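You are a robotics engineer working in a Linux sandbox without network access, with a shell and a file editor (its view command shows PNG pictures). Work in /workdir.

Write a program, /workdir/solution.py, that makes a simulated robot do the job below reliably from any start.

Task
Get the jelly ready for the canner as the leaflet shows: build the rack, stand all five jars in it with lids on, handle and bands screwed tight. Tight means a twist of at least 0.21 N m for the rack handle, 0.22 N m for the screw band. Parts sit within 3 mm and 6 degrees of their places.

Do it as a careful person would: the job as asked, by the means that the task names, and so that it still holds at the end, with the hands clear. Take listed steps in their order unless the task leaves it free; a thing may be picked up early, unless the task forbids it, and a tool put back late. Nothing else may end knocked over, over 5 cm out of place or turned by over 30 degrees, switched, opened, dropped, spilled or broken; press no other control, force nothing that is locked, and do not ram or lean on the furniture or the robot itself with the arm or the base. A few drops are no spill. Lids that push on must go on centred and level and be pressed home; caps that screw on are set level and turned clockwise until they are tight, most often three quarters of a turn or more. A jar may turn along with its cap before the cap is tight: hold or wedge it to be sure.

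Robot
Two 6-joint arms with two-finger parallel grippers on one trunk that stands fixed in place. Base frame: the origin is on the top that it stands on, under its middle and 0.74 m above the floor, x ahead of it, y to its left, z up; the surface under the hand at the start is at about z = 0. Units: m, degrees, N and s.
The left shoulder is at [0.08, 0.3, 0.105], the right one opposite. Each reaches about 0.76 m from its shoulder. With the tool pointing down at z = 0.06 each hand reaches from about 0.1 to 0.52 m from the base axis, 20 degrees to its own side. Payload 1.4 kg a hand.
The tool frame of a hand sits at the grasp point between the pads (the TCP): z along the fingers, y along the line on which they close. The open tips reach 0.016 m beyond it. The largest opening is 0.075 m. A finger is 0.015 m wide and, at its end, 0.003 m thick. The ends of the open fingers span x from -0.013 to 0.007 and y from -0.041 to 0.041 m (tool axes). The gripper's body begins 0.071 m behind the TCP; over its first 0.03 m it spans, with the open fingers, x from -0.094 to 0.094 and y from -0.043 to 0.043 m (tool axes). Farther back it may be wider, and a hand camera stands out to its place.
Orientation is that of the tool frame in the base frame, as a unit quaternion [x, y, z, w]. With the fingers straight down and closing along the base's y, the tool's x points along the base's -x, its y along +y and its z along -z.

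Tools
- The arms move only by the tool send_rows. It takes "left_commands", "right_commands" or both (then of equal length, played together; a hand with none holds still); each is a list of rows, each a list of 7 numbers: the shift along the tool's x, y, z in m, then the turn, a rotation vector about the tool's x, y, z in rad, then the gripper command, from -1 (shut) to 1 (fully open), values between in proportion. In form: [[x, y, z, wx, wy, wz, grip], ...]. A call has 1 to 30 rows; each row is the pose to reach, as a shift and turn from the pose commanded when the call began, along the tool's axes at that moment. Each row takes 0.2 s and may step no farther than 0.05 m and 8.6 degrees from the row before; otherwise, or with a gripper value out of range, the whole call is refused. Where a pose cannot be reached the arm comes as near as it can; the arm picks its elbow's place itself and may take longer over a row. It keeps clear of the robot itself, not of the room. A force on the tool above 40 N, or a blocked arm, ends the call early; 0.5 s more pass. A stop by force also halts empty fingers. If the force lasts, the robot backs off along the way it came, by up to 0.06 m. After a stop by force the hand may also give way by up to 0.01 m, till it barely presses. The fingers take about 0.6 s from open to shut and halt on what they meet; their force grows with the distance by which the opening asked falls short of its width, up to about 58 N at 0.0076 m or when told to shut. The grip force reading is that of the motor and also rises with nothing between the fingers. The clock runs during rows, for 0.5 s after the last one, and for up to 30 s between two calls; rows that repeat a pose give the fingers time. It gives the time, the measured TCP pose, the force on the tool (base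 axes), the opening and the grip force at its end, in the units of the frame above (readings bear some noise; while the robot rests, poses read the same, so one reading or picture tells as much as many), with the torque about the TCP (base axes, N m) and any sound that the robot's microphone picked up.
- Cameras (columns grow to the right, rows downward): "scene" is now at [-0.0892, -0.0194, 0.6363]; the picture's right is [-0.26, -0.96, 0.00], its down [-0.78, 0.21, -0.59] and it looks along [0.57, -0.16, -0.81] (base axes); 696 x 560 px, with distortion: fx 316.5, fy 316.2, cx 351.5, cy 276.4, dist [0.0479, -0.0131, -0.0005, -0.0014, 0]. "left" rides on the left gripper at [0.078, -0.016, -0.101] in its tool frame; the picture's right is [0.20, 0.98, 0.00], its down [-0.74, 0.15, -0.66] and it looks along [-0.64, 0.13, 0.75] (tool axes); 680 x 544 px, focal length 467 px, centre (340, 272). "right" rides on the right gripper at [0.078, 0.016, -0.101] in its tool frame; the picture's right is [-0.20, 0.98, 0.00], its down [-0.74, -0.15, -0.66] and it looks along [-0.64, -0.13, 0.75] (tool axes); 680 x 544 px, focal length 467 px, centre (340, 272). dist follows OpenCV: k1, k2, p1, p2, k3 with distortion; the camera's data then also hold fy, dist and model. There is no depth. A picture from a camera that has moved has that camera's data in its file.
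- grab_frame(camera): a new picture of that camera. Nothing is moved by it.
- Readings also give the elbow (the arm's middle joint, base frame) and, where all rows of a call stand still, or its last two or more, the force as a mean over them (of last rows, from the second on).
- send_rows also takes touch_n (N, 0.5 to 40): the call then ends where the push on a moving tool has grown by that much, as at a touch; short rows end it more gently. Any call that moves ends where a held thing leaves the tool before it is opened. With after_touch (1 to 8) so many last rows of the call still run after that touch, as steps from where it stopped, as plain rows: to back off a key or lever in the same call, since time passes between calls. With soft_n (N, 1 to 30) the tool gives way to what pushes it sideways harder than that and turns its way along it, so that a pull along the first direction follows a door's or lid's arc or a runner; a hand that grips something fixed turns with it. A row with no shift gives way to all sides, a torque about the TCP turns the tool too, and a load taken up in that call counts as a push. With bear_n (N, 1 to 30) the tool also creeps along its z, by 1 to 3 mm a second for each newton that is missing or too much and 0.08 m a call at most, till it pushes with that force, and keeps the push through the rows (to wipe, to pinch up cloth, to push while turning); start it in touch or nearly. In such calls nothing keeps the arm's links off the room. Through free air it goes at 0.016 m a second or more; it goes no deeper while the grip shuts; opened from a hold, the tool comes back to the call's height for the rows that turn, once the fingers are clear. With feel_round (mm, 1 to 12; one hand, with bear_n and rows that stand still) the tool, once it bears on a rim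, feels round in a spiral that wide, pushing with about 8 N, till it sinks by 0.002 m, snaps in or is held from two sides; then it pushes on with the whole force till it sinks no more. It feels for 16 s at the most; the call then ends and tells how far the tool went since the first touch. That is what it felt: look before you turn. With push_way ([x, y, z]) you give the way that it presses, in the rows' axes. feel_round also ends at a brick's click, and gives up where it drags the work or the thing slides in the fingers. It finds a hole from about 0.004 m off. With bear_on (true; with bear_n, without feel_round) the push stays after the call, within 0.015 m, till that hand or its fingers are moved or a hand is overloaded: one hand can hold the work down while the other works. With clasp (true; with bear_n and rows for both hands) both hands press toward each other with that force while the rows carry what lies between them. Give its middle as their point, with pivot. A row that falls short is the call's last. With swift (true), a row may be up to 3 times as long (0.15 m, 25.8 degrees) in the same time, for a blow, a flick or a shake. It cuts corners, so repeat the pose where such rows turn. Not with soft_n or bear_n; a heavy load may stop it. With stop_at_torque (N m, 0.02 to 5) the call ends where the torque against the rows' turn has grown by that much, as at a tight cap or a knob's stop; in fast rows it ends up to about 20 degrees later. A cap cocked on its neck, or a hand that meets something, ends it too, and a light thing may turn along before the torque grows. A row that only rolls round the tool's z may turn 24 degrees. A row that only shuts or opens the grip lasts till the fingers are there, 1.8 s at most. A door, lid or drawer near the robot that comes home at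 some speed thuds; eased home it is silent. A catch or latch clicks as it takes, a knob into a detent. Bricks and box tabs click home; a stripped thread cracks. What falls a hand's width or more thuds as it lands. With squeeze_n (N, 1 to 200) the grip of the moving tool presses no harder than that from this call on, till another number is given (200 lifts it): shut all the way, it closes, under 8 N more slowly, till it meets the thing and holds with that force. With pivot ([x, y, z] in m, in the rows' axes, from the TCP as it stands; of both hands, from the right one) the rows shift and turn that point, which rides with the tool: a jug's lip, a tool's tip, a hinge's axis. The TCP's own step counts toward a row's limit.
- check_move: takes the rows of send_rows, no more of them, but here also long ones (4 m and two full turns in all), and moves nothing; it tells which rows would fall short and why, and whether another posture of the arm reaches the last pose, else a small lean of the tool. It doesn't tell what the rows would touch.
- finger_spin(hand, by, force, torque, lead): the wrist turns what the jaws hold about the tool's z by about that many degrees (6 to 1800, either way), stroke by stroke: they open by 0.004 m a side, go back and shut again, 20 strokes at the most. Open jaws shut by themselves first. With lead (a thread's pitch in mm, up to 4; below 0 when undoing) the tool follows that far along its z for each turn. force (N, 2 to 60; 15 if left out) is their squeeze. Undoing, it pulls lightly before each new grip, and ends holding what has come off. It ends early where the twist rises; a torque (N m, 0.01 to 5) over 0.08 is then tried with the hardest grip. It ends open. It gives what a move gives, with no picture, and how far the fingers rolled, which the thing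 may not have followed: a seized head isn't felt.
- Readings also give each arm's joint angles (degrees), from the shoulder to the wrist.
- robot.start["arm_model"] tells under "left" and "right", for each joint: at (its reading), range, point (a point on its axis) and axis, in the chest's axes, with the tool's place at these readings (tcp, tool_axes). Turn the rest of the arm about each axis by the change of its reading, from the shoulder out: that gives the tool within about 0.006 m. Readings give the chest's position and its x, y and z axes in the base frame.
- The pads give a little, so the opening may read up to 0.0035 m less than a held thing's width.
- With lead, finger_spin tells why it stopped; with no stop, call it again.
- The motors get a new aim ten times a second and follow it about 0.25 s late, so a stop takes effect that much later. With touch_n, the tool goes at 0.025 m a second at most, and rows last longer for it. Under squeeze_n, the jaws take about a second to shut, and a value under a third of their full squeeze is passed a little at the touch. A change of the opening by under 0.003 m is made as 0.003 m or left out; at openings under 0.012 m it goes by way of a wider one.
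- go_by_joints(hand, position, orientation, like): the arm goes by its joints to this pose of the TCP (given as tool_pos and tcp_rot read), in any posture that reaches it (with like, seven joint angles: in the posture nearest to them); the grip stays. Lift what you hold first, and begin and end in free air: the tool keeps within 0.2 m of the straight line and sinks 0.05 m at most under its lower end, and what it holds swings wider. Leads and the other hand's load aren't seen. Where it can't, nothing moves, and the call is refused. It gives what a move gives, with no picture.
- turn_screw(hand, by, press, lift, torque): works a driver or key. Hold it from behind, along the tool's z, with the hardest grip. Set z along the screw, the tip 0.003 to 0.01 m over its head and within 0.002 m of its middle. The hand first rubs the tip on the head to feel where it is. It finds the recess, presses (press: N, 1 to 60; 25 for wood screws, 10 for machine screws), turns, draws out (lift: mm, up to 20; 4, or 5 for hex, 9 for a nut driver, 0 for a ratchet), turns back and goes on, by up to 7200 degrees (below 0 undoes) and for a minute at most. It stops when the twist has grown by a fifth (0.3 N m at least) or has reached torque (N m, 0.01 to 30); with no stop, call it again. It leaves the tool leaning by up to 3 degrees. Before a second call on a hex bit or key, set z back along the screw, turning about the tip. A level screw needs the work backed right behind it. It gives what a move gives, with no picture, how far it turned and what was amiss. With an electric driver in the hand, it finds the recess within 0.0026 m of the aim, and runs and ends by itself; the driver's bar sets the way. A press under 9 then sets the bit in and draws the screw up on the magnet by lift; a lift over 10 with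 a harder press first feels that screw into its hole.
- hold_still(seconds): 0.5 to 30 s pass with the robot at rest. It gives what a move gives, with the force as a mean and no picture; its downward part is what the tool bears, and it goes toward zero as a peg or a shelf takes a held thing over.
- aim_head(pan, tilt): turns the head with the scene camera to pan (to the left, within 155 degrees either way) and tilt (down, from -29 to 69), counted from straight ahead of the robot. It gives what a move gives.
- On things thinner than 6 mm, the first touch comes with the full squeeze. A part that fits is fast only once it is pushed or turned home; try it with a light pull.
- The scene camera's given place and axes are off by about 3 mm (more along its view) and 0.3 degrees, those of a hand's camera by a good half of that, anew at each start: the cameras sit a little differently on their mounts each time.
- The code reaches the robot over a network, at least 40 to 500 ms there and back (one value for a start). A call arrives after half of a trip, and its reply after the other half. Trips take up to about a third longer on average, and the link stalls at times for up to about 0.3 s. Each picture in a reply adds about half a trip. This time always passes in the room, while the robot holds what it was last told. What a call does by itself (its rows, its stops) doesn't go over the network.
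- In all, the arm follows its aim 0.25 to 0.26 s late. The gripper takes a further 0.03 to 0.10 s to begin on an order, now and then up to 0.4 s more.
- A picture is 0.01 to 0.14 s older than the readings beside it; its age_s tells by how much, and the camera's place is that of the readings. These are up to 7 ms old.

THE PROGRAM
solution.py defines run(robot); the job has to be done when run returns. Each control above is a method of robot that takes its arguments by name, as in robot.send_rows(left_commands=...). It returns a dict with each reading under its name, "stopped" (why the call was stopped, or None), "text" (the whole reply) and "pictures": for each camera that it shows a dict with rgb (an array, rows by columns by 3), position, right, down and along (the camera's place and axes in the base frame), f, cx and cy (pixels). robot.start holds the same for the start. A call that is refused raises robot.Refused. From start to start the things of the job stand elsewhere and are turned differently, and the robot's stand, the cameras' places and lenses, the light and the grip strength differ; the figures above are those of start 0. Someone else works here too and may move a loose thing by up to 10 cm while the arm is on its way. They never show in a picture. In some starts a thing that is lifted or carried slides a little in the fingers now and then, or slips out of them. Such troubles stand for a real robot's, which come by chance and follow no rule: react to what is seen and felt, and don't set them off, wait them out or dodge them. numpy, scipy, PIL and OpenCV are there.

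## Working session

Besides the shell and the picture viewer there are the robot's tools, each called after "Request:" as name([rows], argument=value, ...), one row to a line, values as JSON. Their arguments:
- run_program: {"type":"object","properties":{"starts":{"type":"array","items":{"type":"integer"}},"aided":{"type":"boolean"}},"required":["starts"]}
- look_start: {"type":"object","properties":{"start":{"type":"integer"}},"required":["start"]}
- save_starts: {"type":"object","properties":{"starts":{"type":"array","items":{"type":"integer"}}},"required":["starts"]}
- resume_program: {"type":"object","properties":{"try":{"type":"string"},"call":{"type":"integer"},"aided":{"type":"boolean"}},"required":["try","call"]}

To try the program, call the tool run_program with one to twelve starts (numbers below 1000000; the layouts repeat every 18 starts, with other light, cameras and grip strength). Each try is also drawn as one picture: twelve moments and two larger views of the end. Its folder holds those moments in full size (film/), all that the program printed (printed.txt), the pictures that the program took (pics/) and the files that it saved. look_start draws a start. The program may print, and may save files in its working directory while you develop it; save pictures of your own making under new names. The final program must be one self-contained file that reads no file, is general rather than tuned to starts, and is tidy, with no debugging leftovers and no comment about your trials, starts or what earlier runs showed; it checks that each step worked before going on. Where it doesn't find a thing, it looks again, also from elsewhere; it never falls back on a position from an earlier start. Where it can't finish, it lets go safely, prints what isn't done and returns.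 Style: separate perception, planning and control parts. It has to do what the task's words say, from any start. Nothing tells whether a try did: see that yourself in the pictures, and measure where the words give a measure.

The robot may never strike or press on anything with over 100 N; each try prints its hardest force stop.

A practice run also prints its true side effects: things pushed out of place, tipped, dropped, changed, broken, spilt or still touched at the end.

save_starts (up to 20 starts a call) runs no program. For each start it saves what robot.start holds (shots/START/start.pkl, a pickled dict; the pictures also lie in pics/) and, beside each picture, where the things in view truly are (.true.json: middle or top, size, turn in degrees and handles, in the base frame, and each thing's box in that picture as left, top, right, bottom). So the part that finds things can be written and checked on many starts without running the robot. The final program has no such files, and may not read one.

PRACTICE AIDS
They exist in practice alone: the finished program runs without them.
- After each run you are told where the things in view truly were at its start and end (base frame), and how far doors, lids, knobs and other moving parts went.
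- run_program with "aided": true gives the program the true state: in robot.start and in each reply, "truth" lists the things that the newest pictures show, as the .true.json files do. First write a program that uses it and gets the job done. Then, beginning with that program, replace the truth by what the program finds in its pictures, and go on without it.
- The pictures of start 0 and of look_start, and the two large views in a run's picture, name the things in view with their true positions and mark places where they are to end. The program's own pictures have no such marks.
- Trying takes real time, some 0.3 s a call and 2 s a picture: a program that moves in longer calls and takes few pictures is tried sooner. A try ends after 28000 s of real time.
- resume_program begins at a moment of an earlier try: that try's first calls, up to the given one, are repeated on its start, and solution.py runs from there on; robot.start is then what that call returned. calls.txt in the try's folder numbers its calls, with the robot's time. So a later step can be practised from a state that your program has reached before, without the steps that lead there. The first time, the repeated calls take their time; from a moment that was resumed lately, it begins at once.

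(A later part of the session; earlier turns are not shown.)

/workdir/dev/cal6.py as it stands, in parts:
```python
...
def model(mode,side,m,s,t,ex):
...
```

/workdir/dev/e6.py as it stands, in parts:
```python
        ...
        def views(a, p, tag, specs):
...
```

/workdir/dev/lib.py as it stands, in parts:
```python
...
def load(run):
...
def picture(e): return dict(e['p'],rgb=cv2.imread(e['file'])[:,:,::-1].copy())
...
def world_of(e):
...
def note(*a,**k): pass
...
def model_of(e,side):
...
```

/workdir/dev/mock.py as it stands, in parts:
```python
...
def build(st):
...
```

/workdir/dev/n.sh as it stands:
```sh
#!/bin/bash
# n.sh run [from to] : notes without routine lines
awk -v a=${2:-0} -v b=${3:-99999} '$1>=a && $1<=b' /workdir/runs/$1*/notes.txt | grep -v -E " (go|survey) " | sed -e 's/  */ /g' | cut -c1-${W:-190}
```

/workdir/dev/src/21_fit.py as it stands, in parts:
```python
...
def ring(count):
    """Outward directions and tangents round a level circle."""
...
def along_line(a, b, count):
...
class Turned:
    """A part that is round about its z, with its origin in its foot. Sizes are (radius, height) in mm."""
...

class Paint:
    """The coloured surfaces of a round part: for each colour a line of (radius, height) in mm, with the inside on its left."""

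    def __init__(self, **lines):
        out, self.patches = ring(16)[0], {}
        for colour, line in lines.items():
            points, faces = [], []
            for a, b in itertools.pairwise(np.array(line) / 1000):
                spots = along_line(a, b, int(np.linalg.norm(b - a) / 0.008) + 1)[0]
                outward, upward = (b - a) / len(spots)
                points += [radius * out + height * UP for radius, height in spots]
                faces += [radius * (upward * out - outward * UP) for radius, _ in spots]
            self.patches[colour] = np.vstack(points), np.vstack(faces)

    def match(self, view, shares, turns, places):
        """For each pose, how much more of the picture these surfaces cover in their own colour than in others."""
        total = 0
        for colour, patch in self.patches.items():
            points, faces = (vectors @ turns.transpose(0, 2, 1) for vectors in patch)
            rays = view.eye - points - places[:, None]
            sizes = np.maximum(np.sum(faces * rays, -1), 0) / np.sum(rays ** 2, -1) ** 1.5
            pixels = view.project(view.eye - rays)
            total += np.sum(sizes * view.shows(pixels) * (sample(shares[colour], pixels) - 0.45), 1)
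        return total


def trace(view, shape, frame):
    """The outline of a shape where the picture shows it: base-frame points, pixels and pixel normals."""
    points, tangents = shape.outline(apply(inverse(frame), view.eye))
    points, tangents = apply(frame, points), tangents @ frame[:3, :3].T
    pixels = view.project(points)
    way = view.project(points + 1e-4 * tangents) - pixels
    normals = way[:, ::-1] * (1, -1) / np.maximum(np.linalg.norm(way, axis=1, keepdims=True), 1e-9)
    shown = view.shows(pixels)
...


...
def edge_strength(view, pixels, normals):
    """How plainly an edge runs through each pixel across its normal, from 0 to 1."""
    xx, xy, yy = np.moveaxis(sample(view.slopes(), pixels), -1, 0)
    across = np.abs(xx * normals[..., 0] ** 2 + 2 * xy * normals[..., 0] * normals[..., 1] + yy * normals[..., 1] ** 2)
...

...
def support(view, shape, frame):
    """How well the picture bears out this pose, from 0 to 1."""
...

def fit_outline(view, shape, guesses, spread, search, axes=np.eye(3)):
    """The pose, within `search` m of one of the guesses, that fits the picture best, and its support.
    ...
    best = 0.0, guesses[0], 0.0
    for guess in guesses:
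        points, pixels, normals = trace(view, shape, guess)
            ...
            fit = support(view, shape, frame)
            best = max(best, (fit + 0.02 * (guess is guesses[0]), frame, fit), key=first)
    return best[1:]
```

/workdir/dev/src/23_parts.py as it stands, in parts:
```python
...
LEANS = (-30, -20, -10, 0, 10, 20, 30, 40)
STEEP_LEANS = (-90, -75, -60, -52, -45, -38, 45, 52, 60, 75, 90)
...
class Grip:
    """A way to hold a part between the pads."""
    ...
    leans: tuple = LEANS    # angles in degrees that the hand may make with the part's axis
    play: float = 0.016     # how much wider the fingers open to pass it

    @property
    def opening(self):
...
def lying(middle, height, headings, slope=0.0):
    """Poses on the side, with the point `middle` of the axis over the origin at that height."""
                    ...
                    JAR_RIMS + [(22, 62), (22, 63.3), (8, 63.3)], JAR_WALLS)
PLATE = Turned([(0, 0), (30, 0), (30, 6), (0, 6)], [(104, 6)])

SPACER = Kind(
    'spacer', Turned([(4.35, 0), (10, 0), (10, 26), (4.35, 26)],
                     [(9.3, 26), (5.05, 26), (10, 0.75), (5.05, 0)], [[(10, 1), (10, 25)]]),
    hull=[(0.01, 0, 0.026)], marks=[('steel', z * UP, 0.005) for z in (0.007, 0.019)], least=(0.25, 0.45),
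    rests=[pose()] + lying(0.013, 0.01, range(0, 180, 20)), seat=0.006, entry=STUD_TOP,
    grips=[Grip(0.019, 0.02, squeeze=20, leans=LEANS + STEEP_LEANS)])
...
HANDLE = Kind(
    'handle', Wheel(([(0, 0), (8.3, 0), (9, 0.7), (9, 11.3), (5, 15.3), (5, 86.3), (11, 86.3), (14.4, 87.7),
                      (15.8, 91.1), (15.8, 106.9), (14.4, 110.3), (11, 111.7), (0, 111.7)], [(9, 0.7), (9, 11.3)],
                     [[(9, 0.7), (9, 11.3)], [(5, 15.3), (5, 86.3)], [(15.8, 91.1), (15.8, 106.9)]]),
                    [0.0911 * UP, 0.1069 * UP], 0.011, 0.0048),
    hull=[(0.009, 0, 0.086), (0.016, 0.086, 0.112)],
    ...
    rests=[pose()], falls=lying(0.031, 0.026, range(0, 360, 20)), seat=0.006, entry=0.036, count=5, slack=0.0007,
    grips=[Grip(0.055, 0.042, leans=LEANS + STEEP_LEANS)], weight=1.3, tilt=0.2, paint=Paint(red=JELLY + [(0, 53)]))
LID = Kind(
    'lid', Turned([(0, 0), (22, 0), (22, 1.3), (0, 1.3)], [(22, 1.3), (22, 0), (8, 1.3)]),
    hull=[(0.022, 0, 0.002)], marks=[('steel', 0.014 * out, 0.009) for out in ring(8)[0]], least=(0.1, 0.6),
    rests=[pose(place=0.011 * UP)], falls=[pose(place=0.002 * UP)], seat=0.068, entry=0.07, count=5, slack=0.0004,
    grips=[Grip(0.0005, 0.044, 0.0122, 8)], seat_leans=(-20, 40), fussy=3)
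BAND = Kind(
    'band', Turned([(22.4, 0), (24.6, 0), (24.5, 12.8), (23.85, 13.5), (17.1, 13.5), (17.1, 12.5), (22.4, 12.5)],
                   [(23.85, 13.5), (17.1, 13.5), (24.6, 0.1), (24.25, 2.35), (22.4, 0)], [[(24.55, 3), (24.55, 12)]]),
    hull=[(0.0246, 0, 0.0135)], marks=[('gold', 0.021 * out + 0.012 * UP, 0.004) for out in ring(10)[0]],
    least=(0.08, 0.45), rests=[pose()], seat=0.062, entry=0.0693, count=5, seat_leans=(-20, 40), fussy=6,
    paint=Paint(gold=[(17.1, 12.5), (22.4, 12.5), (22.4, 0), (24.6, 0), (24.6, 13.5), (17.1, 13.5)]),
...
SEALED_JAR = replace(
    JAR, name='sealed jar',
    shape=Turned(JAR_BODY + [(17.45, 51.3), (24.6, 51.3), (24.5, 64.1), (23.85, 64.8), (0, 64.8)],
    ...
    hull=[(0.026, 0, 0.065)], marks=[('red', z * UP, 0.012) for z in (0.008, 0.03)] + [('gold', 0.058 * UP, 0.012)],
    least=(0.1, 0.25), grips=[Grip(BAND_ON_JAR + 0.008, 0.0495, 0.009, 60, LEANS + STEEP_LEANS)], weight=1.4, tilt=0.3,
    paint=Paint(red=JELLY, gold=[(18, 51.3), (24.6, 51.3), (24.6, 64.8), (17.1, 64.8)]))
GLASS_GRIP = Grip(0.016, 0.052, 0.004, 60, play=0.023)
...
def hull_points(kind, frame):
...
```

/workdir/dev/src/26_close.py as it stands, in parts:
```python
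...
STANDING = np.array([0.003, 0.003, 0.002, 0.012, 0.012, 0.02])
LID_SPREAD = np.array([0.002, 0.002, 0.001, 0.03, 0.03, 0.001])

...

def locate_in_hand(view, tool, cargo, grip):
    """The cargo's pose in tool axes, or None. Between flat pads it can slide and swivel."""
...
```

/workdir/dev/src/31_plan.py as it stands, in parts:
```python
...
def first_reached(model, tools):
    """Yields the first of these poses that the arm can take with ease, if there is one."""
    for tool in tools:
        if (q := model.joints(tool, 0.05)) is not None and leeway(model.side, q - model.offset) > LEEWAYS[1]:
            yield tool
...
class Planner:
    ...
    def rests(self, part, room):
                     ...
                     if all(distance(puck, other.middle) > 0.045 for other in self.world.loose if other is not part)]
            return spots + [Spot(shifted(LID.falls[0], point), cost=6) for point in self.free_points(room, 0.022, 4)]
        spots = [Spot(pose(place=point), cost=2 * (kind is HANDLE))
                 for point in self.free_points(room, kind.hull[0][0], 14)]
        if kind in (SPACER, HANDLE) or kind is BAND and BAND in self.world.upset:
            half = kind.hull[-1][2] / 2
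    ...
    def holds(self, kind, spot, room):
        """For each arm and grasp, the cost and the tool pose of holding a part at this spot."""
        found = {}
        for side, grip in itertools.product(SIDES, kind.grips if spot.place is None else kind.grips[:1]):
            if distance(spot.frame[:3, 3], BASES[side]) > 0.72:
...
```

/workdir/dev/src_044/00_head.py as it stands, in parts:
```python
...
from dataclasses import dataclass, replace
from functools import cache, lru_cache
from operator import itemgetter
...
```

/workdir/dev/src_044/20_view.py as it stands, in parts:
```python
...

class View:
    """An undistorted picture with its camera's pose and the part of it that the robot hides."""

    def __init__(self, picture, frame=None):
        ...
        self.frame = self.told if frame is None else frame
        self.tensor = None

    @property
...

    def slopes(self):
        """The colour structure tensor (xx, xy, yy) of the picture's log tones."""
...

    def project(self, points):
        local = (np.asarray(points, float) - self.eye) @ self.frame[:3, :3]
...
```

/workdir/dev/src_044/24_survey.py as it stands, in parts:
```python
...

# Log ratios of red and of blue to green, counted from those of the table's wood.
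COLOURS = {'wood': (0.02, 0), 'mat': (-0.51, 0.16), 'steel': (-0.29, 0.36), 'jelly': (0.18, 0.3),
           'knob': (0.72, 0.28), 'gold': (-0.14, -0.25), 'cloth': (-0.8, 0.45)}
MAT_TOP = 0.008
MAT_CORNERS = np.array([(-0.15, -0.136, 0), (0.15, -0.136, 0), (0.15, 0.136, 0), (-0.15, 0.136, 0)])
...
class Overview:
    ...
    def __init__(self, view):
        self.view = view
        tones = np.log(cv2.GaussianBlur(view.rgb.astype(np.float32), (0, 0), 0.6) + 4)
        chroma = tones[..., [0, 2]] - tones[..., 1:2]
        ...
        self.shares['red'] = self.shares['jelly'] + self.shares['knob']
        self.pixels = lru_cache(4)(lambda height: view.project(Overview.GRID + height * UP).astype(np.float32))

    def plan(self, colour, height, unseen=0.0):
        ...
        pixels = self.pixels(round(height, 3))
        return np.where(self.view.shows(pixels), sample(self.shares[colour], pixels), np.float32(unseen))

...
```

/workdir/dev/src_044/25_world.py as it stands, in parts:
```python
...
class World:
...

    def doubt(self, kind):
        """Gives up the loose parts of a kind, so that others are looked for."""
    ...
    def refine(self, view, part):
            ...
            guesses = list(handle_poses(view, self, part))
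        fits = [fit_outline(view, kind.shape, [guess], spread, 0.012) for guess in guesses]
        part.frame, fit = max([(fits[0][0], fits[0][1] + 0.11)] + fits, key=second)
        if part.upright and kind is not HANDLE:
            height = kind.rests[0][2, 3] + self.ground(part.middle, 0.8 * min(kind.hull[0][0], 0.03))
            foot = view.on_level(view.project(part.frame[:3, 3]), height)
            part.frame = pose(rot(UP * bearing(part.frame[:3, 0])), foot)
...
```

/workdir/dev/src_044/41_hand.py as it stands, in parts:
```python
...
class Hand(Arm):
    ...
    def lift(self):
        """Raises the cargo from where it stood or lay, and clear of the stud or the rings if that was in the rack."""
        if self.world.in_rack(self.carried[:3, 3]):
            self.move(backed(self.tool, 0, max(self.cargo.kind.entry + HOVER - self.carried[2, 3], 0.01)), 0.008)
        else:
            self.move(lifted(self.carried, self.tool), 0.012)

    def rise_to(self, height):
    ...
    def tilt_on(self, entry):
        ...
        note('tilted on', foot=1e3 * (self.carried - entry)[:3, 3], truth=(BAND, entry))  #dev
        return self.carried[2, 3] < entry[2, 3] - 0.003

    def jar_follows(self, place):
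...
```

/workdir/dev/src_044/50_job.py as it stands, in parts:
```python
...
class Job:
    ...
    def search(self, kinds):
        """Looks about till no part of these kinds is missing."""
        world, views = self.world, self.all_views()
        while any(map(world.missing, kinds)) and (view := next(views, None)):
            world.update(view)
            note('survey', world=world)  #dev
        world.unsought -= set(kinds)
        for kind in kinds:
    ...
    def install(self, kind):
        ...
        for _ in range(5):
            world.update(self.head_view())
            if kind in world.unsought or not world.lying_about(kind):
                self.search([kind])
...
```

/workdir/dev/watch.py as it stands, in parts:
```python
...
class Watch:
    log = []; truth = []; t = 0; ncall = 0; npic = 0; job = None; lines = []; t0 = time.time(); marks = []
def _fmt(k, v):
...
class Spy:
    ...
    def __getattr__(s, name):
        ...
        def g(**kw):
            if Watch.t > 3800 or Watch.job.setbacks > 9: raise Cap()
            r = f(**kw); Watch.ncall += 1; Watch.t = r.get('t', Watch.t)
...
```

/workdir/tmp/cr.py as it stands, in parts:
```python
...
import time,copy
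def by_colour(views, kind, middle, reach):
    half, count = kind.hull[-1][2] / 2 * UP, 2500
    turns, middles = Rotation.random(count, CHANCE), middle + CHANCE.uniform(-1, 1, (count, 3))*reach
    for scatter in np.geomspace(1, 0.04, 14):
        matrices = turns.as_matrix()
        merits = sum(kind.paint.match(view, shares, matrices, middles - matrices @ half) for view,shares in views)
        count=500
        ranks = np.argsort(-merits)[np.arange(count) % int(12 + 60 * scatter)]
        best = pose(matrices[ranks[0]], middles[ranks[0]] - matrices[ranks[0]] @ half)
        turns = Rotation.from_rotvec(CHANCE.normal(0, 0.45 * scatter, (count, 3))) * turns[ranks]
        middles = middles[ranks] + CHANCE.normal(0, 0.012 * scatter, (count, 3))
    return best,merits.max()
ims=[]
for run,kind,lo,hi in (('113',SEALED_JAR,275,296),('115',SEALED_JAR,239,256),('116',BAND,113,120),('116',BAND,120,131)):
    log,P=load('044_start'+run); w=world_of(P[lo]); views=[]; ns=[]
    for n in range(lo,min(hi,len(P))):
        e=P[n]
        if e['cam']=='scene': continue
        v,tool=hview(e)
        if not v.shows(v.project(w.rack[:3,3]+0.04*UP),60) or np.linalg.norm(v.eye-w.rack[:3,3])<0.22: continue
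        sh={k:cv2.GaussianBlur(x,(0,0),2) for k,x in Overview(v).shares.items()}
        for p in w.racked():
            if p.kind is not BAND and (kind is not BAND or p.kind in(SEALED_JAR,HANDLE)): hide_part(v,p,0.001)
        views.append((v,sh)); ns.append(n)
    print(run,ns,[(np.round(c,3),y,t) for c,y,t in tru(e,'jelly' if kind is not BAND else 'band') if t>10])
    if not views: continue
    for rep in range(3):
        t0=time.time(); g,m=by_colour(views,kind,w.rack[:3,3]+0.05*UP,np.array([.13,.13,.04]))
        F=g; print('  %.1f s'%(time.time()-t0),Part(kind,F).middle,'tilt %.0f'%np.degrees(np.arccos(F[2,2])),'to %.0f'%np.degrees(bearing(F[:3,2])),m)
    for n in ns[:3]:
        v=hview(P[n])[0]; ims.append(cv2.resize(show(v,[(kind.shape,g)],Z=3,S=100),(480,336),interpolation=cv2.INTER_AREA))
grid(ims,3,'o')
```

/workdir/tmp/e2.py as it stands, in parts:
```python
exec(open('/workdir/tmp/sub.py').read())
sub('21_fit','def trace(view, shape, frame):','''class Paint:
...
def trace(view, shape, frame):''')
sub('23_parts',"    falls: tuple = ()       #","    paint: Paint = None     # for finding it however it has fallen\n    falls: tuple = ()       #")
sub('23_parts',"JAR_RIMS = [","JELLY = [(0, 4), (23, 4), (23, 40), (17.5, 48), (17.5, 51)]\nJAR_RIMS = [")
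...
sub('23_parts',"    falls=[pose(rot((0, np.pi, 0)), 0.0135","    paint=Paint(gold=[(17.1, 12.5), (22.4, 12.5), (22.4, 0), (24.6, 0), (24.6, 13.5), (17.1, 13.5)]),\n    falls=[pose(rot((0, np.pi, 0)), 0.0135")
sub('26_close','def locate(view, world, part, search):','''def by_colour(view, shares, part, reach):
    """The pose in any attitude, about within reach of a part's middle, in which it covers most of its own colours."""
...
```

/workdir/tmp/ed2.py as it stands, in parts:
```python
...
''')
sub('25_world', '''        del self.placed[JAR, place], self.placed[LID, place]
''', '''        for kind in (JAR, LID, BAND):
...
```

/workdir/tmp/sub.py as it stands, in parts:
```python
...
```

View /workdir/tmp/o.png

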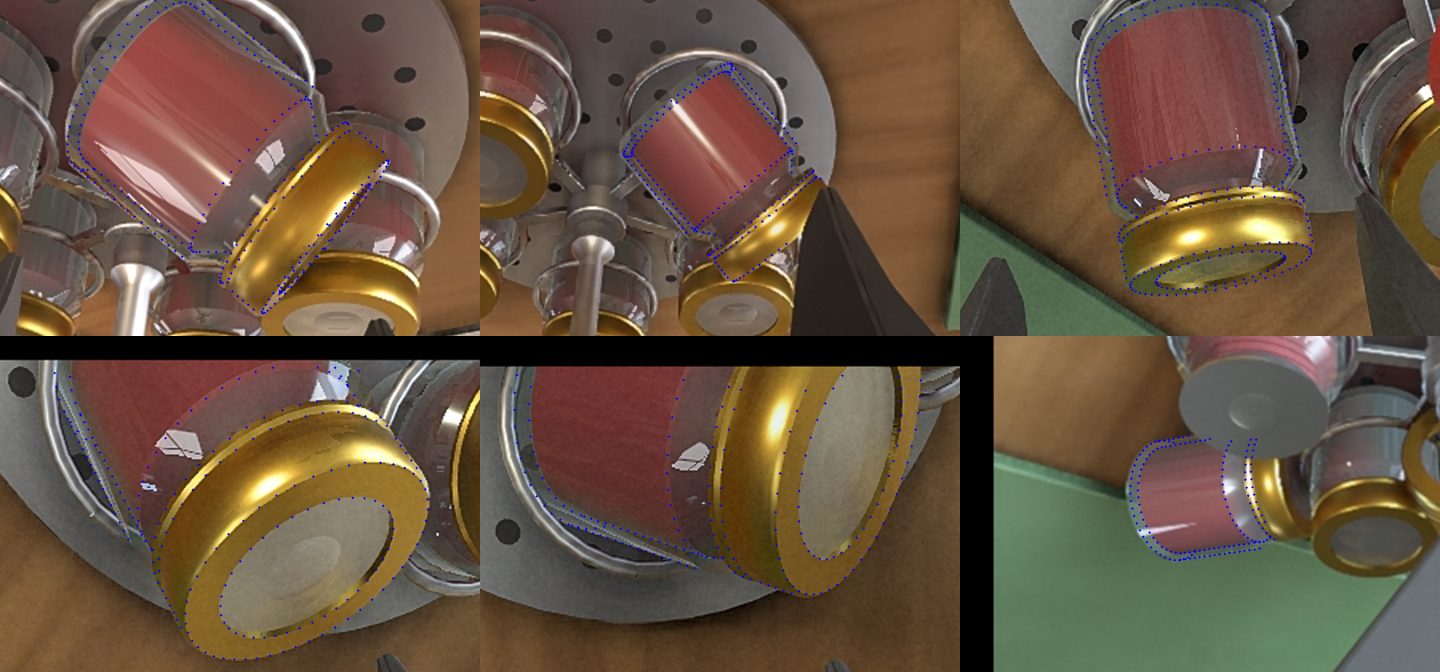

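```bash
cd /workdir; cat > tmp/e3.py <<'EOF'
exec(open('/workdir/tmp/sub.py').read())
between('21_fit','class Paint:','def trace(view','''class Paint:
    """The coloured surfaces of a round part: for each colour a line of (radius, height) in mm, from below upward."""

    def __init__(self, **lines):
        out, self.patches = ring(16)[0], {}
        for colour, line in lines.items():
            points, faces = [], []
            for a, b in itertools.pairwise(np.array(line) / 1000):
                spots = along_line(a, b, int(np.linalg.norm(b - a) / 0.008) + 1)[0]
                outward, upward = (b - a) / len(spots)
                points += [radius * out + height * UP for radius, height in spots]
                faces += [radius * (upward * out - outward * UP) for radius, _ in spots]
            self.patches[colour] = np.vstack(points), np.vstack(faces)

    def cover(self, view, turns, places):
        """For each pose, how much of the picture these surfaces would fill, and how much of that has their colours."""
        filled = matched = 1e-9
        for colour, patch in self.patches.items():
            points, faces = (vectors @ turns.transpose(0, 2, 1) for vectors in patch)
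            rays = view.eye - points - places[:, None]
            pixels = view.project(view.eye - rays)
            sizes = view.shows(pixels) * np.maximum(np.sum(faces * rays, -1), 0) / np.sum(rays ** 2, -1) ** 1.5
            filled += sizes.sum(1)
            matched += np.sum(sizes * sample(view.shares[colour], pixels), 1)
        return np.array([filled, matched])

    def share(self, view, frame):
        """How much of these surfaces shows in the right colours, from 0 to 1."""
        filled, matched = self.cover(view, frame[None, :3, :3], frame[None, :3, 3])[:, 0]
        return matched / filled


''')
# colour shares belong to the view
between('24_survey',"# Log ratios of red","MAT_TOP = ","")
between('24_survey',"        tones = np.log(","        self.pixels = lru","")
sub('24_survey',"sample(self.shares[colour], pixels)","sample(self.view.shares[colour], pixels)")
sub('20_view','''

class View:''','''TABLE_SPOTS = np.stack(np.meshgrid(np.arange(-0.04, 0.56, 0.01), np.arange(-0.5, 0.5, 0.01), [0.0]), -1)[:, :, 0]

# Log ratios of red and of blue to green, counted from those of the table's wood.
COLOURS = {'wood': (0.02, 0), 'mat': (-0.51, 0.16), 'steel': (-0.29, 0.36), 'jelly': (0.18, 0.3),
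           'knob': (0.72, 0.28), 'gold': (-0.14, -0.25), 'cloth': (-0.8, 0.45)}


class View:''')
sub('20_view',"        self.tensor = None\n","")
between('20_view',"    def slopes(self):","    def project(",'''    @cached_property
    def slopes(self):
        """The colour structure tensor (xx, xy, yy) of the picture's log tones."""
        tone = np.log(cv2.GaussianBlur(self.rgb.astype(np.float32), (0, 0), 0.7) + 30)
        du, dv = (cv2.Sobel(tone, cv2.CV_32F, *order) / 4 for order in ((1, 0), (0, 1)))
        return np.dstack([(du * du).sum(2), (du * dv).sum(2), (dv * dv).sum(2)])

    @cached_property
    def shares(self):
        """For each colour, how much each pixel has of it."""
        tones = np.log(cv2.GaussianBlur(self.rgb.astype(np.float32), (0, 0), 0.6) + 4)
        chroma = tones[..., [0, 2]] - tones[..., 1:2]
        pixels = self.project(TABLE_SPOTS)
        table = sample(chroma, pixels)[self.shows(pixels)]
        wood = table[(table[:, 0] > 0.15) & (table[:, 1] < -0.15)]
        chroma -= np.median(wood, 0) if len(wood) > 20 else (0.3, -0.42)
        likeness = np.array([np.exp(-np.sum((chroma - c) ** 2, -1) / 0.03) for c in COLOURS.values()], np.float32)
        shares = dict(zip(COLOURS, likeness / (likeness.sum(0) + 1e-3)))
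        return dict(shares, red=shares['jelly'] + shares['knob'])

''')
sub('21_fit','view.slopes()','view.slopes')
sub('00_head','import cache, lru_cache','import cache, cached_property, lru_cache')
between('21_fit','def fit_outline(','    for guess in guesses:','''def fit_outline(view, shape, guesses, spread, search, axes=np.eye(3), paint=None):
    """The pose, within `search` m of one of the guesses, that fits the picture best, and its support.

    The first guess is the likeliest one, and wins where another is barely better. A paint helps to choose."""
    best = 0.0, guesses[0], 0.0
''')
sub('21_fit',"            best = max(best, (fit + 0.02 * (guess is guesses[0]), frame, fit), key=first)",
"""            merit = fit + 0.02 * (guess is guesses[0]) + (0.5 * paint.share(view, frame) if paint else 0)
            best = max(best, (merit, frame, fit), key=first)""")
between('26_close','def by_colour(','def locate_in_hand','''def by_colour(views, kind, middle, reach):
    """The pose in any attitude, about within reach of a point, in which a part covers most of its colours in the views."""
    half = kind.hull[-1][2] / 2 * UP
    turns, middles = Rotation.random(5000, CHANCE), middle + reach * CHANCE.uniform(-1, 1, (5000, 3))
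    for scatter in np.geomspace(1, 0.04, 18):
        matrices = turns.as_matrix()
        filled, matched = sum(kind.paint.cover(view, matrices, middles - matrices @ half) for view in views)
        merits = np.where(middles[:, 2] > 0.8 * half[2], matched - 0.45 * filled, -np.inf)
        ranks = np.argsort(-merits)[np.arange(800) % int(15 + 90 * scatter)]
        best = pose(matrices[ranks[0]], middles[ranks[0]] - matrices[ranks[0]] @ half)
        turns = Rotation.from_rotvec(CHANCE.normal(0, 0.45 * scatter, (800, 3))) * turns[ranks]
        middles = middles[ranks] + CHANCE.normal(0, 0.012 * scatter, (800, 3))
    return best


def find_fallen(views, world, kind):
    """A part that lies in or beside the rack in any attitude, by its colours in several views, or None."""
    masked = [view.copy() for view in views]
    for view, other in itertools.product(masked, world.loose + world.racked()):
        if other.kind is HANDLE or other.kind.paint and other.kind.paint.patches.keys() & kind.paint.patches.keys():
            hide_part(view, other, 0.001)
    part = Part(kind, by_colour(masked, kind, world.rack[:3, 3] + 0.05 * UP, np.array([0.16, 0.16, 0.04])), sure=True)
    covers = np.array([kind.paint.cover(view, part.frame[None, :3, :3], part.frame[None, :3, 3])[:, 0] for view in masked])
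    showing = (covers[:, 1] > 0.5 * covers[:, 0]) & (covers[:, 1] > 0.002)
    note('fallen', at=part.frame, covers=covers.T * 100, truth=(kind, part.frame))  #dev
    if showing.sum() < 2:
        return None
    flipped = part.frame @ pose(rot((np.pi, 0, 0)), kind.hull[-1][2] * UP)
    fits = [[fit_tumbled(views[k], world, Part(kind, frame)) for k in np.argsort(-covers[:, 1])[:3]]
            for frame in [part.frame, flipped][:1 + (kind is not SEALED_JAR)]]
    part.frame = max(max(fits, key=lambda found: sum(map(second, found))), key=second)[0]
    note('tumbled', at=part.frame, fits=np.array([list(map(second, found)) for found in fits]), truth=(kind, part.frame))  #dev
    return part


def fit_tumbled(view, world, part):
    """Fits a part whose attitude is only roughly known. Returns its pose and how well the picture bears that out."""
    view, frame = view.copy(), part.frame
    hide_nearer(view, world.racked(), part.middle)
    for _ in range(3):
        guesses = [frame, *leaning(Part(part.kind, frame))]
        frame, fit = fit_outline(view, part.kind.shape, guesses, TUMBLED, 0.008, paint=part.kind.paint)
    return frame, fit


def locate(view, world, part, search):
    """The pose of a part that lies within `search` of where it is thought to, or None."""
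    hide_nearer(view, [other for other in world.loose + world.racked() if other is not part], part.middle)
    kind, spread = part.kind, (search / 2, search / 2, 0.003, 0.04, 0.04, 0.15)
    frame, fit = fit_outline(view, kind.shape, resting_poses(view, world, part), spread, search)
    if kind is HANDLE:
        again = fit_outline(view, kind.shape, resting_poses(view, world, Part(HANDLE, frame)), spread, search / 2)
        frame, fit = max((frame, fit), again, key=second)
    elif kind.paint and frame[2, 2] < 0.9:
        frame, fit = fit_tumbled(view, world, Part(kind, frame))
    if kind is SPACER or kind in world.upset and not (kind.paint and world.in_rack(part.middle)):
        other, other_fit = fit_outline(view, kind.shape, attitudes(view, world, part), spread, search, paint=kind.paint)
        frame, fit = (other, other_fit) if other_fit > fit + 0.03 else (frame, fit)
    if fit < GOOD_FIT + 0.1:
        other, other_fit = fit_outline(view, kind.shape, leaning(part), (0.01, 0.01, 0.006, 0.1, 0.1, 0.15), search)
        frame, fit = (other, other_fit) if other_fit > GOOD_FIT + 0.1 else (frame, fit)
    note('locate', kind.name, fit=fit, at=frame, moved=gap(part.frame, frame), truth=(kind, frame))  #dev
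    if fit < GOOD_FIT or kind is LID and shows_jelly(view, frame[:3, 3]):
        return None
    return levelled(frame) if abs(frame[2, 2]) > 0.998 else frame


''')
sub('26_close','LID_SPREAD = ','TUMBLED = np.array([0.005, 0.005, 0.004, 0.12, 0.12, 0.12])\nLID_SPREAD = ')
sub('20_view',"    def project(self, points):",'''    def copy(self):
        """The same picture with a mask of its own."""
        twin = copy.copy(self)
        twin.hidden = self.hidden.copy()
        return twin

    def project(self, points):''')
sub('23_parts',"    play: float = 0.016     # how much wider the fingers open to pass it\n","    play: float = 0.016     # how much wider the fingers open to pass it\n    rescue: bool = False    # only for a part that has fallen\n")
sub('23_parts',"PLATE = Turned(","BELLY_GRIPS = [Grip(height, 0.052, 0.008, 40, LEANS + STEEP_LEANS, 0.014, True) for height in (0.033, 0.018)]\nPLATE = Turned(")
sub('23_parts',"grips=[Grip(0.055, 0.042, leans=LEANS + STEEP_LEANS)],","grips=[Grip(0.055, 0.042, leans=LEANS + STEEP_LEANS), *BELLY_GRIPS],\n   ")
sub('23_parts',"60, LEANS + STEEP_LEANS)], weight=1.4, tilt=0.3,\n    paint","60, LEANS + STEEP_LEANS), *BELLY_GRIPS],\n    weight=1.4, tilt=0.3, paint")
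sub('31_plan',"""        found = {}
        for side, grip in itertools.product(SIDES, kind.grips if spot.place is None else kind.grips[:1]):""","""        found, grips = {}, [grip for grip in kind.grips if not grip.rescue or kind in self.world.upset]
        for side, grip in itertools.product(SIDES, grips if spot.place is None else grips[:1]):""")
between('31_plan',"        if kind in (SPACER, HANDLE) or kind is BAND and","        return spots\n\n    def nearest_rest",'''        if kind in (SPACER, HANDLE) or kind.falls and kind in self.world.upset:
            half, radius = kind.hull[-1][2] / 2, max(map(first, kind.hull))
            spots += [Spot(shifted(rest, point), cost=1 + 4 * bool(kind.falls))
                      for point in self.free_points(room, max(half, radius) + 0.01, 5)
                      for rest in lying(half, radius, range(0, 360, 45))]
''')
between('41_hand',"        if self.world.in_rack(self.carried[:3, 3]):","        else:\n            self.move(lifted",'''        if self.world.in_rack(self.carried[:3, 3]):
            lowest = hull_points(self.cargo.kind, self.carried)[:, 2].min()
            self.move(backed(self.tool, 0, max(self.cargo.kind.entry + HOVER - lowest, 0.01)), 0.008)
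''')
sub('41_hand',"return self.carried[2, 3] < entry[2, 3] - 0.003\n","return self.carried[2, 3] < entry[2, 3] - 0.0037\n")
sub('50_job',"""        for tool in tools:
            if self.hands""","""        self.hands[side].opening = FULL_OPENING
        for tool in tools:
            if self.hands""")
sub('50_job',"""        world, views = self.world, self.all_views()
""","""        world, views = self.world, self.all_views()
        for kind in kinds:
            if kind.paint and kind in world.upset and world.missing(kind) and (near := list(self.rack_views())):
                world.note_fallen(find_fallen(near, world, kind))
""")
sub('50_job',"""            world.update(self.head_view())
            if kind in world.unsought or""","""            if kind not in world.unsought:
                world.update(self.head_view())
            if kind in world.unsought or""")
sub('25_world',"    def doubt(self, kind):",'''    def note_fallen(self, part):
        """Notes a part that has been found by its colours, unless it has been looked for there in vain too often."""
        if part and sum(part.near([ghost], 0.015) for ghost in self.ghosts if ghost.kind is part.kind) < 3:
            self.loose.append(part)

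    def doubt(self, kind):''')
sub('25_world',"""        fits = [fit_outline(view, kind.shape, [guess], spread, 0.012) for guess in guesses]
        part.frame, fit = max([(fits[0][0], fits[0][1] + 0.11)] + fits, key=second)
""","""        fits = [fit_outline(view, kind.shape, [guess], spread, 0.012) for guess in guesses]
        if kind is SEALED_JAR:
            fits = [(frame, fit * (0.4 + kind.paint.share(view, frame))) for frame, fit in fits]
        part.frame, fit = max([(fits[0][0], fits[0][1] + 0.11)] + fits, key=second)
""")
EOF
python3 tmp/e3.py; grep -n "copy\.\|\.tensor\|slopes()" dev/src/*.py dev/lib.py dev/sv1.py; dev/build.sh; sed -n 1,30p dev/src/24_survey.py
```

```text
dev/src/20_view.py:60:        twin = copy.copy(self)
dev/src/22_hand.py:29:    view = copy.copy(views[0])
dev/src/22_hand.py:31:    view.tensor = np.median([other.slopes() for other in views], 0)
# ---------------------------------------------------------------------------
# Perception: the table as the head camera shows it
# ---------------------------------------------------------------------------

MAT_TOP = 0.008
MAT_CORNERS = np.array([(-0.15, -0.136, 0), (0.15, -0.136, 0), (0.15, 0.136, 0), (-0.15, 0.136, 0)])
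STRIP_CORNERS = np.array([(-0.15, 0.185, 0), (0.17, 0.185, 0), (0.17, 0.4, 0), (-0.15, 0.4, 0)])    # from a mat's middle
LEAFLET_CORNERS = np.array([(0.13, 0.209, 0.22), (0, 0.209, 0.003), (0, -0.209, 0.003), (0.13, -0.209, 0.22)])
MAT = Lines((MAT_CORNERS[k - 1], MAT_CORNERS[k], 40) for k in range(4))
LEAFLET = Lines((LEAFLET_CORNERS[k], LEAFLET_CORNERS[k + 1], 40) for k in range(3))
LEVEL = np.array([0.01, 0.01, 1e-4, 1e-4, 1e-4, 0.04])    # spread of a thing that can only slide and turn


class Overview:
    """A picture from the head, redrawn as plans of the table: one for each colour and height."""

    CELL = 0.0025
    GRID = np.stack(np.meshgrid(np.arange(-0.04, 0.72, CELL), np.arange(-0.85, 0.85, CELL), [0.0], indexing='ij'),
                    -1)[:, :, 0]

    def __init__(self, view):
        self.view = view
        self.pixels = lru_cache(4)(lambda height: view.project(Overview.GRID + height * UP).astype(np.float32))

    def plan(self, colour, height, unseen=0.0):
        """How much of a colour shows at each spot of that height."""
        pixels = self.pixels(round(height, 3))
        return np.where(self.view.shows(pixels), sample(self.view.shares[colour], pixels), np.float32(unseen))

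    def patch(self, colour, height, length, width, ahead=0.0):
```

```bash
cd /workdir; cat > tmp/e4.py <<'EOF'
exec(open('/workdir/tmp/sub.py').read())
sub('22_hand',"view = copy.copy(views[0])","view = views[0].copy()")
sub('22_hand',"view.tensor = np.median([other.slopes() for other in views], 0)","view.slopes = np.median([other.slopes for other in views], 0)")
EOF
python3 tmp/e4.py; sed -n 24,38p dev/src/22_hand.py
cat > dev/mkresume.py <<'EOF'
"""mkresume.py RUN PIC [extra.py ...] -> builds solution.py that goes on from that picture."""
import sys,base64,subprocess
run,n,*extras=sys.argv[1:]
exec(open('/workdir/dev/lib.py').read())
log,P=load(run); e=P[int(n)]
blob=base64.b64encode(pickle.dumps(dict(world=e['world'],state=e['state']))).decode()
open('/workdir/tmp/resume_extra.py','w').write('''
import base64
RESUMED = pickle.loads(base64.b64decode(%r))
def restore(job):
    d, w = RESUMED['world'], job.world; K = {k.name: k for k in KINDS + (SEALED_JAR,)}
    w.mats, w.leaflet, w.rack, w.cloth, w.pucks = d['mats'], d['leaflet'], d['rack'], d['cloth'], d['pucks']
    w.loose = [Part(K[n], F, s) for n, F, s in d['loose']]; w.ghosts = [Part(K[n], F, s) for n, F, s in d['ghosts']]
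    w.placed = {(K[n], p): F for (n, p), F in d['placed'].items()}; w.tight = {(K[n], p) for n, p in d['tight']}; w.sealed = d['sealed']; w.upset = {K[n] for n in d['upset']}
    w.unsought = {k for k in w.upset if w.missing(k)}
    for side, hand in job.hands.items():
        st = RESUMED['state'][side]; vals = st['values'].copy(); vals[6:12] = 0
        hand.model = ArmModel(side, inverse(st['tool']) @ st['cam'], np.radians([0, 25, -14.5, -10.3, 0, 0]), vals)
        hand.model.stand = st['tool'] @ inverse(forward(side, st['q'])); hand.opening = hand.width
        hand.reset_aim()
    Watch.t0sim = job.link.robot.start['t']
def after_restore(job): pass
def work(job):
    restore(job); after_restore(job)
    if job.take_steps(): job.take_steps()
Job.work = work
''' % blob + ''.join(open(x).read() for x in extras))
subprocess.run(['/workdir/dev/build.sh','/workdir/tmp/resume_extra.py'])
print('call',e['ncall'],'t',e['t'],e['cam'])
EOF
sed -i 's/if Watch.t > 3800 or Watch.job.setbacks > 9: raise Cap()/if Watch.t - Watch.t0sim > Watch.span or Watch.job.setbacks > Watch.most: raise Cap()/; s/marks = \[\]/marks = []; t0sim = 0; span = 4200; most = 14/' dev/watch.py
python3 dev/mkresume.py 044_start113 273; sed -n 1328,1334p runs/044_start113/calls.txt | cut -c1-150; head -3 runs/044_start113/calls.txt | cut -c1-150
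```

```text
def find_mount(side, views):
    """Where a hand's camera truly sits, from the open fingers in pictures with differing backgrounds."""
    mount = camera_mount(side)
    view = views[0].copy()
    view.frame, view.hidden = mount, np.zeros_like(view.hidden)
    view.slopes = np.median([other.slopes for other in views], 0)
    guesses = [pose(place=mount[:3, 2] * depth) for depth in (-0.004, 0, 0.004)]
    fingers = [(FINGER_EDGE + (0, FULL_OPENING / 2, 0)) * (1, sign, 1) for sign in (-1, 1)]
    edges = Lines(edge for corners in fingers for edge in zip(corners, corners[1:], (12, 14, 3, 6, 10, 12)))
    frame, fit = fit_outline(view, edges, guesses, np.full(6, 0.003), 0.005)
    return inverse(frame) @ mount if fit > 0.55 else None


1328 2084.1 s go_by_joints
1329 2085.9 s send_rows
1330 2091.4 s send_rows
1331 2091.4 s grab_frame
1332 2098.8 s send_rows
1333 2098.8 s grab_frame
1334 2103.2 s send_rows
1 3.4 s send_rows
2 5.8 s send_rows
3 10.8 s send_rowsTraceback (most recent call last):
  File "/workdir/dev/mkresume.py", line 5, in <module>
    log,P=load(run); e=P[int(n)]
          ~~~~^^^^^
  File "<string>", line 5, in load
IndexError: list index out of range
```

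```bash
cd /workdir; sed -i 's/^run,n,\*extras/RUN,n,*extras/; s/load(run)/load(RUN)/' dev/mkresume.py; cat > tmp/pl.py <<'EOF'
exec(open('/workdir/dev/lib.py').read())
import time
def P0(c,t,b): return pose(rot(np.radians(t)*np.cross(UP,heading(np.radians(b)))),c)@pose(place=-0.0325*UP)
def show_hop(h):
    return None if h is None else '%s g%d lean%d -> %s z%.2f cost %.1f'%(h.side,h.part.kind.grips.index(h.grip),h.lean,h.spot.place,h.spot.frame[2,2],h.cost)
for r,n,F0 in (('113',274,P0((.323,.229,.054),57,41)),('115',236,P0((.304,-.253,.054),43,-35)),('116',279,P0((.311,.151,.028),85,53))):
    log,P=load('044_start'+r); e=P[n]; w=world_of(e); models={s:model_of(e,s) for s in SIDES}
    if r=='116': w.rack=world_of(P[276]).rack
    w.loose=[Part(SEALED_JAR,F0,True)]; t0=time.time()
    pl=Planner(w,models,Counter()); print(r,show_hop(pl.next_hop(SEALED_JAR,w.open_places(SEALED_JAR))),round(time.time()-t0))
    if r=='116': continue
    place=w.open_places(SEALED_JAR)[0]; seat=(w.rack@w.seat(SEALED_JAR,place))[:3,3]; out=bearing(seat-w.rack[:3,3])
    for b in range(0,360,45):
        F=P0(seat*(1,1,0)+0.008*heading(out+np.radians(b))+0.054*UP,50,np.degrees(out)+b); part=Part(SEALED_JAR,F,True); w.loose=[part]
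        hs=pl.holds(SEALED_JAR,Spot(F,empty=False),Room(w.columns(part)))
        print('   ',b,len(hs),[(s[0],SEALED_JAR.grips.index(g),l,round(c,1)) for (s,g,l,_),(c,t) in sorted(hs.items(),key=lambda h:h[1][0])[:4]])
EOF
python3 tmp/pl.py
```

```text
113 left g0 lean45 -> None z1.00 cost 14.1 21
    0 23 [('l', 0, -30, np.float64(0.3)), ('l', 0, -20, np.float64(0.5)), ('l', 0, -10, np.float64(0.9)), ('l', 1, -20, np.float64(1.2))]
    45 27 [('l', 0, -20, np.float64(0.3)), ('l', 0, -45, np.float64(0.6)), ('l', 0, -52, np.float64(0.6)), ('l', 0, -38, np.float64(0.6))]
    90 38 [('l', 0, -45, np.float64(0.7)), ('l', 0, -30, np.float64(0.9)), ('r', 0, -10, np.float64(0.9)), ('l', 1, -60, np.float64(1.1))]
    135 22 [('l', 1, -52, np.float64(1.3)), ('l', 1, -60, np.float64(1.4)), ('l', 1, -45, np.float64(1.5)), ('l', 1, -75, np.float64(1.5))]
    180 9 [('l', 1, 90, np.float64(1.4)), ('l', 1, -90, np.float64(4.3)), ('l', 1, -75, np.float64(4.3)), ('l', 0, 75, np.float64(7.3))]
    225 4 [('l', 2, 90, np.float64(3.0)), ('l', 1, 90, np.float64(3.1)), ('l', 0, 90, np.float64(3.5)), ('l', 0, 75, np.float64(3.6))]
    270 21 [('l', 0, 45, np.float64(0.6)), ('l', 0, 52, np.float64(0.6)), ('l', 0, 60, np.float64(0.6)), ('l', 0, 40, np.float64(1.0))]
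    315 42 [('l', 0, 45, np.float64(0.5)), ('l', 0, 40, np.float64(0.5)), ('l', 0, 52, np.float64(0.5)), ('l', 0, 30, np.float64(0.5))]
115 right g0 lean45 -> None z1.00 cost 11.5 17
    0 30 [('r', 0, 40, np.float64(0.6)), ('r', 0, 45, np.float64(0.6)), ('r', 0, 30, np.float64(0.6)), ('r', 0, -30, np.float64(0.7))]
    45 18 [('r', 0, 45, np.float64(0.2)), ('r', 0, 52, np.float64(0.2)), ('r', 0, 40, np.float64(0.3)), ('r', 0, 60, np.float64(0.5))]
    90 9 [('r', 0, 52, np.float64(0.6)), ('r', 0, 60, np.float64(0.6)), ('r', 0, 75, np.float64(1.1)), ('r', 0, 90, np.float64(1.4))]
    135 6 [('r', 1, 90, np.float64(3.4)), ('r', 0, 90, np.float64(4.4)), ('r', 0, -75, np.float64(4.8)), ('r', 0, -90, np.float64(5.0))]
    180 12 [('r', 1, -75, np.float64(1.5)), ('r', 1, -90, np.float64(1.8)), ('r', 1, 90, np.float64(2.0)), ('r', 0, 75, np.float64(3.2))]
    225 19 [('r', 1, -52, np.float64(1.0)), ('r', 1, -60, np.float64(1.0)), ('r', 1, -45, np.float64(1.1)), ('r', 1, -75, np.float64(1.2))]
    270 18 [('r', 0, -45, np.float64(0.4)), ('r', 0, -52, np.float64(0.5)), ('r', 0, -38, np.float64(0.5)), ('r', 0, -60, np.float64(0.5))]
    315 20 [('r', 0, -20, np.float64(0.5)), ('r', 0, -38, np.float64(0.7)), ('r', 0, -30, np.float64(0.8)), ('r', 1, -10, np.float64(1.4))]
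116 left g2 lean-90 -> None z0.00 cost 16.5 17
```

```bash
cd /workdir; python3 dev/mkresume.py 044_start113 273
```

```text
call 1331 t 2091.4 scene
```

Request:
resume_program(try="044_start113", call=1331, aided=true)

```text
start 113: the program ran to its end; ended at 2341 s after 125 calls; force stops 0; side effects: none; picture: runs/045_start113/film.png
truly, at the start (base frame, m): canning rack plate middle [0.358, 0.164, 0.026], turned -84.0 degrees; rack spacer middle [0.502, 0.064, 0.013], turned 107.0 degrees; jar divider middle [0.406, -0.125, 0.015], turned -90.0 degrees; small jelly jar middle [0.509, 0.556, 0.039], turned -12.0 degrees; flat jar lid middle [0.397, 0.377, 0.019], turned -90.0 degrees; small jelly jar middle [0.486, 0.449, 0.039], turned -169.0 degrees; flat jar lid middle [0.322, 0.553, 0.019], turned -90.0 degrees; small jelly jar middle [0.493, 0.348, 0.039], turned -43.0 degrees; flat jar lid middle [0.322, 0.465, 0.019], turned -90.0 degrees; small jelly jar middle [0.397, 0.553, 0.039], turned -90.0 degrees; flat jar lid middle [0.322, 0.377, 0.019], turned -90.0 degrees; small jelly jar middle [0.389, 0.438, 0.039], turned 179.0 degrees; flat jar lid middle [0.247, 0.553, 0.019], turned -90.0 degrees; rack handle middle [0.335, -0.258, 0.016], turned -133.0 degrees; screw band middle [0.061, 0.549, 0.007], turned 25.0 degrees; screw band middle [0.238, 0.333, 0.015], turned 34.0 degrees
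truly, at the end (base frame, m): canning rack plate middle [0.353, 0.17, 0.026], turned -34.0 degrees; jar divider middle [0.356, 0.175, 0.039], turned -35.0 degrees; small jelly jar middle [0.312, 0.222, 0.037], turned -79.0 degrees; flat jar lid middle [0.39, 0.225, 0.067], turned -160.0 degrees; small jelly jar middle [0.416, 0.152, 0.037], turned 90.0 degrees; flat jar lid middle [0.291, 0.146, 0.067], turned 100.0 degrees; small jelly jar middle [0.391, 0.224, 0.037], turned -63.0 degrees; flat jar lid middle [0.353, 0.103, 0.067], turned 143.0 degrees; small jelly jar middle [0.291, 0.147, 0.037], turned 147.0 degrees; flat jar lid middle [0.416, 0.153, 0.067], turned 118.0 degrees; small jelly jar middle [0.352, 0.103, 0.037], turned 88.0 degrees; flat jar lid middle [0.312, 0.221, 0.067], turned -2.0 degrees; rack handle middle [0.353, 0.17, 0.102], turned -78.0 degrees; screw band middle [0.416, 0.152, 0.064], turned 177.0 degrees; screw band middle [0.391, 0.224, 0.064], turned -32.0 degrees; screw band middle [0.352, 0.103, 0.064], turned 54.0 degrees
Setback: the sealed jar is not where it was.
The rack is built and all five jars are sealed.
t=2341 calls=125 pics=26 real=3423 cpu=54
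```

```bash
cd /workdir; W=200 dev/n.sh 045_start113 | grep -v "wring\|trim" | head -60
```

```text
 2093 #3 p1 HOP sealed jar left grip0 lean30 from (315,227,6.0 t0) to 3 (315,227,6.0 t0) cost 3.6 q[ -9 -16 42 -50 18 35]
 2101 #5 p2 locate sealed jar fit=0.30 (295,239,3.7 t1) moved=(-19.7 12.4 -2.3|-0.7 -0.5 -0.0) T[jel +24,-12 z10 y-112 t57]
 2101 #5 p2 SETBACK the sealed jar is not where it was take:2288 < install:2677 < attempt:2849
 2131 #22 p9 fallen (301,214,37.2 t52) covers=[5.4 15.1 2.0 3.0 14.9 6.1 11.5 5.0 10.4 1.5 2.8 13.0 5.3 10.3] T[jel -2,-2 z10 y-112 t57]
 2131 #22 p9 tumbled (301,212,37.1 t56) fits=[0.52 0.68 0.61] T[jel -2,-2 z10 y-112 t57]
 2131 #22 p9 HOP sealed jar left grip0 lean40 from (301,212,37.1 t56) to None (160,11,0.0 t0) cost 13.8 q[ 7 16 14 -24 29 -9]
 2161 #25 p10 locate sealed jar fit=0.76 (298,212,37.8 t57) moved=(-2.4 -0.4 0.7|-0.3 0.4 -0.4) T[jel -0,-1 z10 y-112 t57]
 2164 #27 p11 locate sealed jar fit=0.74 (299,212,37.4 t57) moved=(0.6 0.1 -0.4|-0.1 0.0 0.1) T[jel -1,-1 z10 y-112 t57]
 2170 #29 p11 shut width=48.90 miss=(-0.8 1.2 0.5|-0.0 -0.2 -0.1) moved=(-0.0 -1.4 -0.1|-0.2 0.3 0.4)
 2181 #34 p12 in hand sealed jar fit=0.67 moved=(-0.1 -0.3 -0.1|0.5 -0.2 -0.4)
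 2185 #36 p12 set down (160,12,1.4 t0) T[jel -3,-0 z0 y160 t1]
 2188 #40 p13 HOP sealed jar left grip0 lean0 from (160,11,0.0 t0) to 3 (315,227,6.0 t0) cost 1.2 q[-71 18 7 -25 0 -1]
 2193 #42 p14 locate sealed jar fit=0.72 (159,11,2.0 t0) moved=(-0.9 -0.5 2.0|-0.2 -0.3 0.0) T[jel -2,-0 z0 y160 t0]
 2196 #44 p15 locate sealed jar fit=0.72 (160,10,2.3 t1) moved=(0.7 -1.1 0.3|-0.5 -0.5 0.0) T[jel -2,+1 z0 y160 t0]
 2202 #46 p15 shut width=48.60 miss=(-0.2 0.2 1.1|-0.3 0.1 -0.0) moved=(-0.4 -0.2 -0.8|0.1 0.1 -0.0)
 2213 #52 p16 in hand sealed jar fit=0.65 moved=(0.3 0.1 -0.0|0.1 -0.7 0.0)
 2213 #52 p16 rack fit=0.60 moved=(-2.4 -1.4 -0.4|0.1 -0.3 -0.3)
 2213 #52 p16 aim miss=(-1.1 -1.3 -0.0|-0.7 -0.2 -0.4)
 2220 #55 p16 lowered sunk=8.82 off=[-1.65 -0.57] T[jel -1,-2 z24 y-58 t2]
 2223 #57 p16 slid above=1.48
 2227 #61 p17 rack fit=0.50 moved=(0.5 0.2 -0.1|0.2 -0.2 0.9)
 2227 #61 p17 racked fit=0.64 moved=(-0.5 -0.0 1.4|0.1 0.1 0.0)
 2227 #61 p17 SEATED sealed jar place=3 off=(-0.0 -0.5 1.4|-0.1 0.1 0.0) T[jel -0,-1 z6 y-59 t0] T[pla +41,-55 z0 y-34 t0]
 2227 #61 p17 LIFT left lean=-20 q=[6.0 -6.7 38.5 -34.0 19.9 -96.5] (160,60,140.0 t50)
 2232 #63 p18 locate sealed jar fit=0.78 (312,224,7.7 t0) moved=(0.5 -1.7 1.7|0.3 0.3 -0.0) T[jel -1,+1 z6 y-59 t0]
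 2235 #65 p18 shut width=48.60 miss=(0.2 -0.4 0.0|0.0 -0.0 -0.3) moved=(-0.2 -0.0 -0.5|-0.1 0.1 0.3)
 2249 #70 p19 in hand sealed jar fit=0.79 moved=(0.7 0.5 0.0|-0.3 -0.4 -0.1)
 2262 #74 p20 carried fit=0.69 moved=(-0.2 2.3 -2.1|1.0 -0.4 0.1)
 2264 #76 p21 carried fit=0.77 moved=(-0.6 -0.8 -0.6|0.2 -0.2 0.2)
 2269 #79 p21 shut width=51.00 miss=(1.6 -0.9 -0.8|-0.3 -0.3 -0.2) moved=(-0.6 0.1 0.4|0.1 0.0 0.2)
 2279 #91 p22 carried fit=0.81 moved=(1.2 0.6 -2.6|0.0 -0.4 0.4)
 2283 #94 p22 shut width=48.00 miss=(-0.7 0.3 -3.0|0.6 0.4 -0.1) moved=(-0.1 -1.3 0.8|-0.3 -0.2 -0.2)
 2289 #101 p23 carried fit=0.72 moved=(-2.0 0.5 -1.6|-0.5 0.2 -0.1)
 2293 #104 p23 shut width=48.60 miss=(0.4 0.5 -0.4|0.3 -0.0 -0.0) moved=(-0.3 -0.5 0.4|-0.1 -0.1 -0.1)
 2320 #114 p24 in hand sealed jar fit=0.77 moved=(-1.3 1.0 0.6|-0.8 0.2 -0.3)
 2320 #114 p24 rack fit=0.57 moved=(0.3 -2.7 0.1|-0.3 -0.0 0.5)
 2320 #114 p24 aim miss=(-1.2 -6.5 -0.0|-0.4 -0.1 0.6)
 2322 #116 p25 in hand sealed jar fit=0.77 moved=(-0.1 -0.0 0.0|0.0 -0.1 0.0)
 2322 #116 p25 rack fit=0.56 moved=(0.4 0.6 -0.1|-0.2 0.1 0.4)
 2322 #116 p25 aim miss=(-0.5 0.3 -0.0|0.1 0.2 0.4)
 2326 #117 p25 lowered sunk=10.42 off=[-2.8 -0.4] T[jel -1,-1 z23 y-79 t2]
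 2329 #119 p25 slid above=1.13
 2333 #123 p26 rack fit=0.53 moved=(-2.4 -1.4 -0.3|-0.3 0.5 0.1)
 2333 #123 p26 racked fit=0.81 moved=(1.3 -0.4 1.6|0.2 0.2 0.0)
 2333 #123 p26 SEATED sealed jar place=3 off=(0.5 1.3 1.6|-0.1 0.2 0.0) T[jel +2,+1 z6 y-79 t0] T[pla +43,-51 z0 y-34 t0]
```

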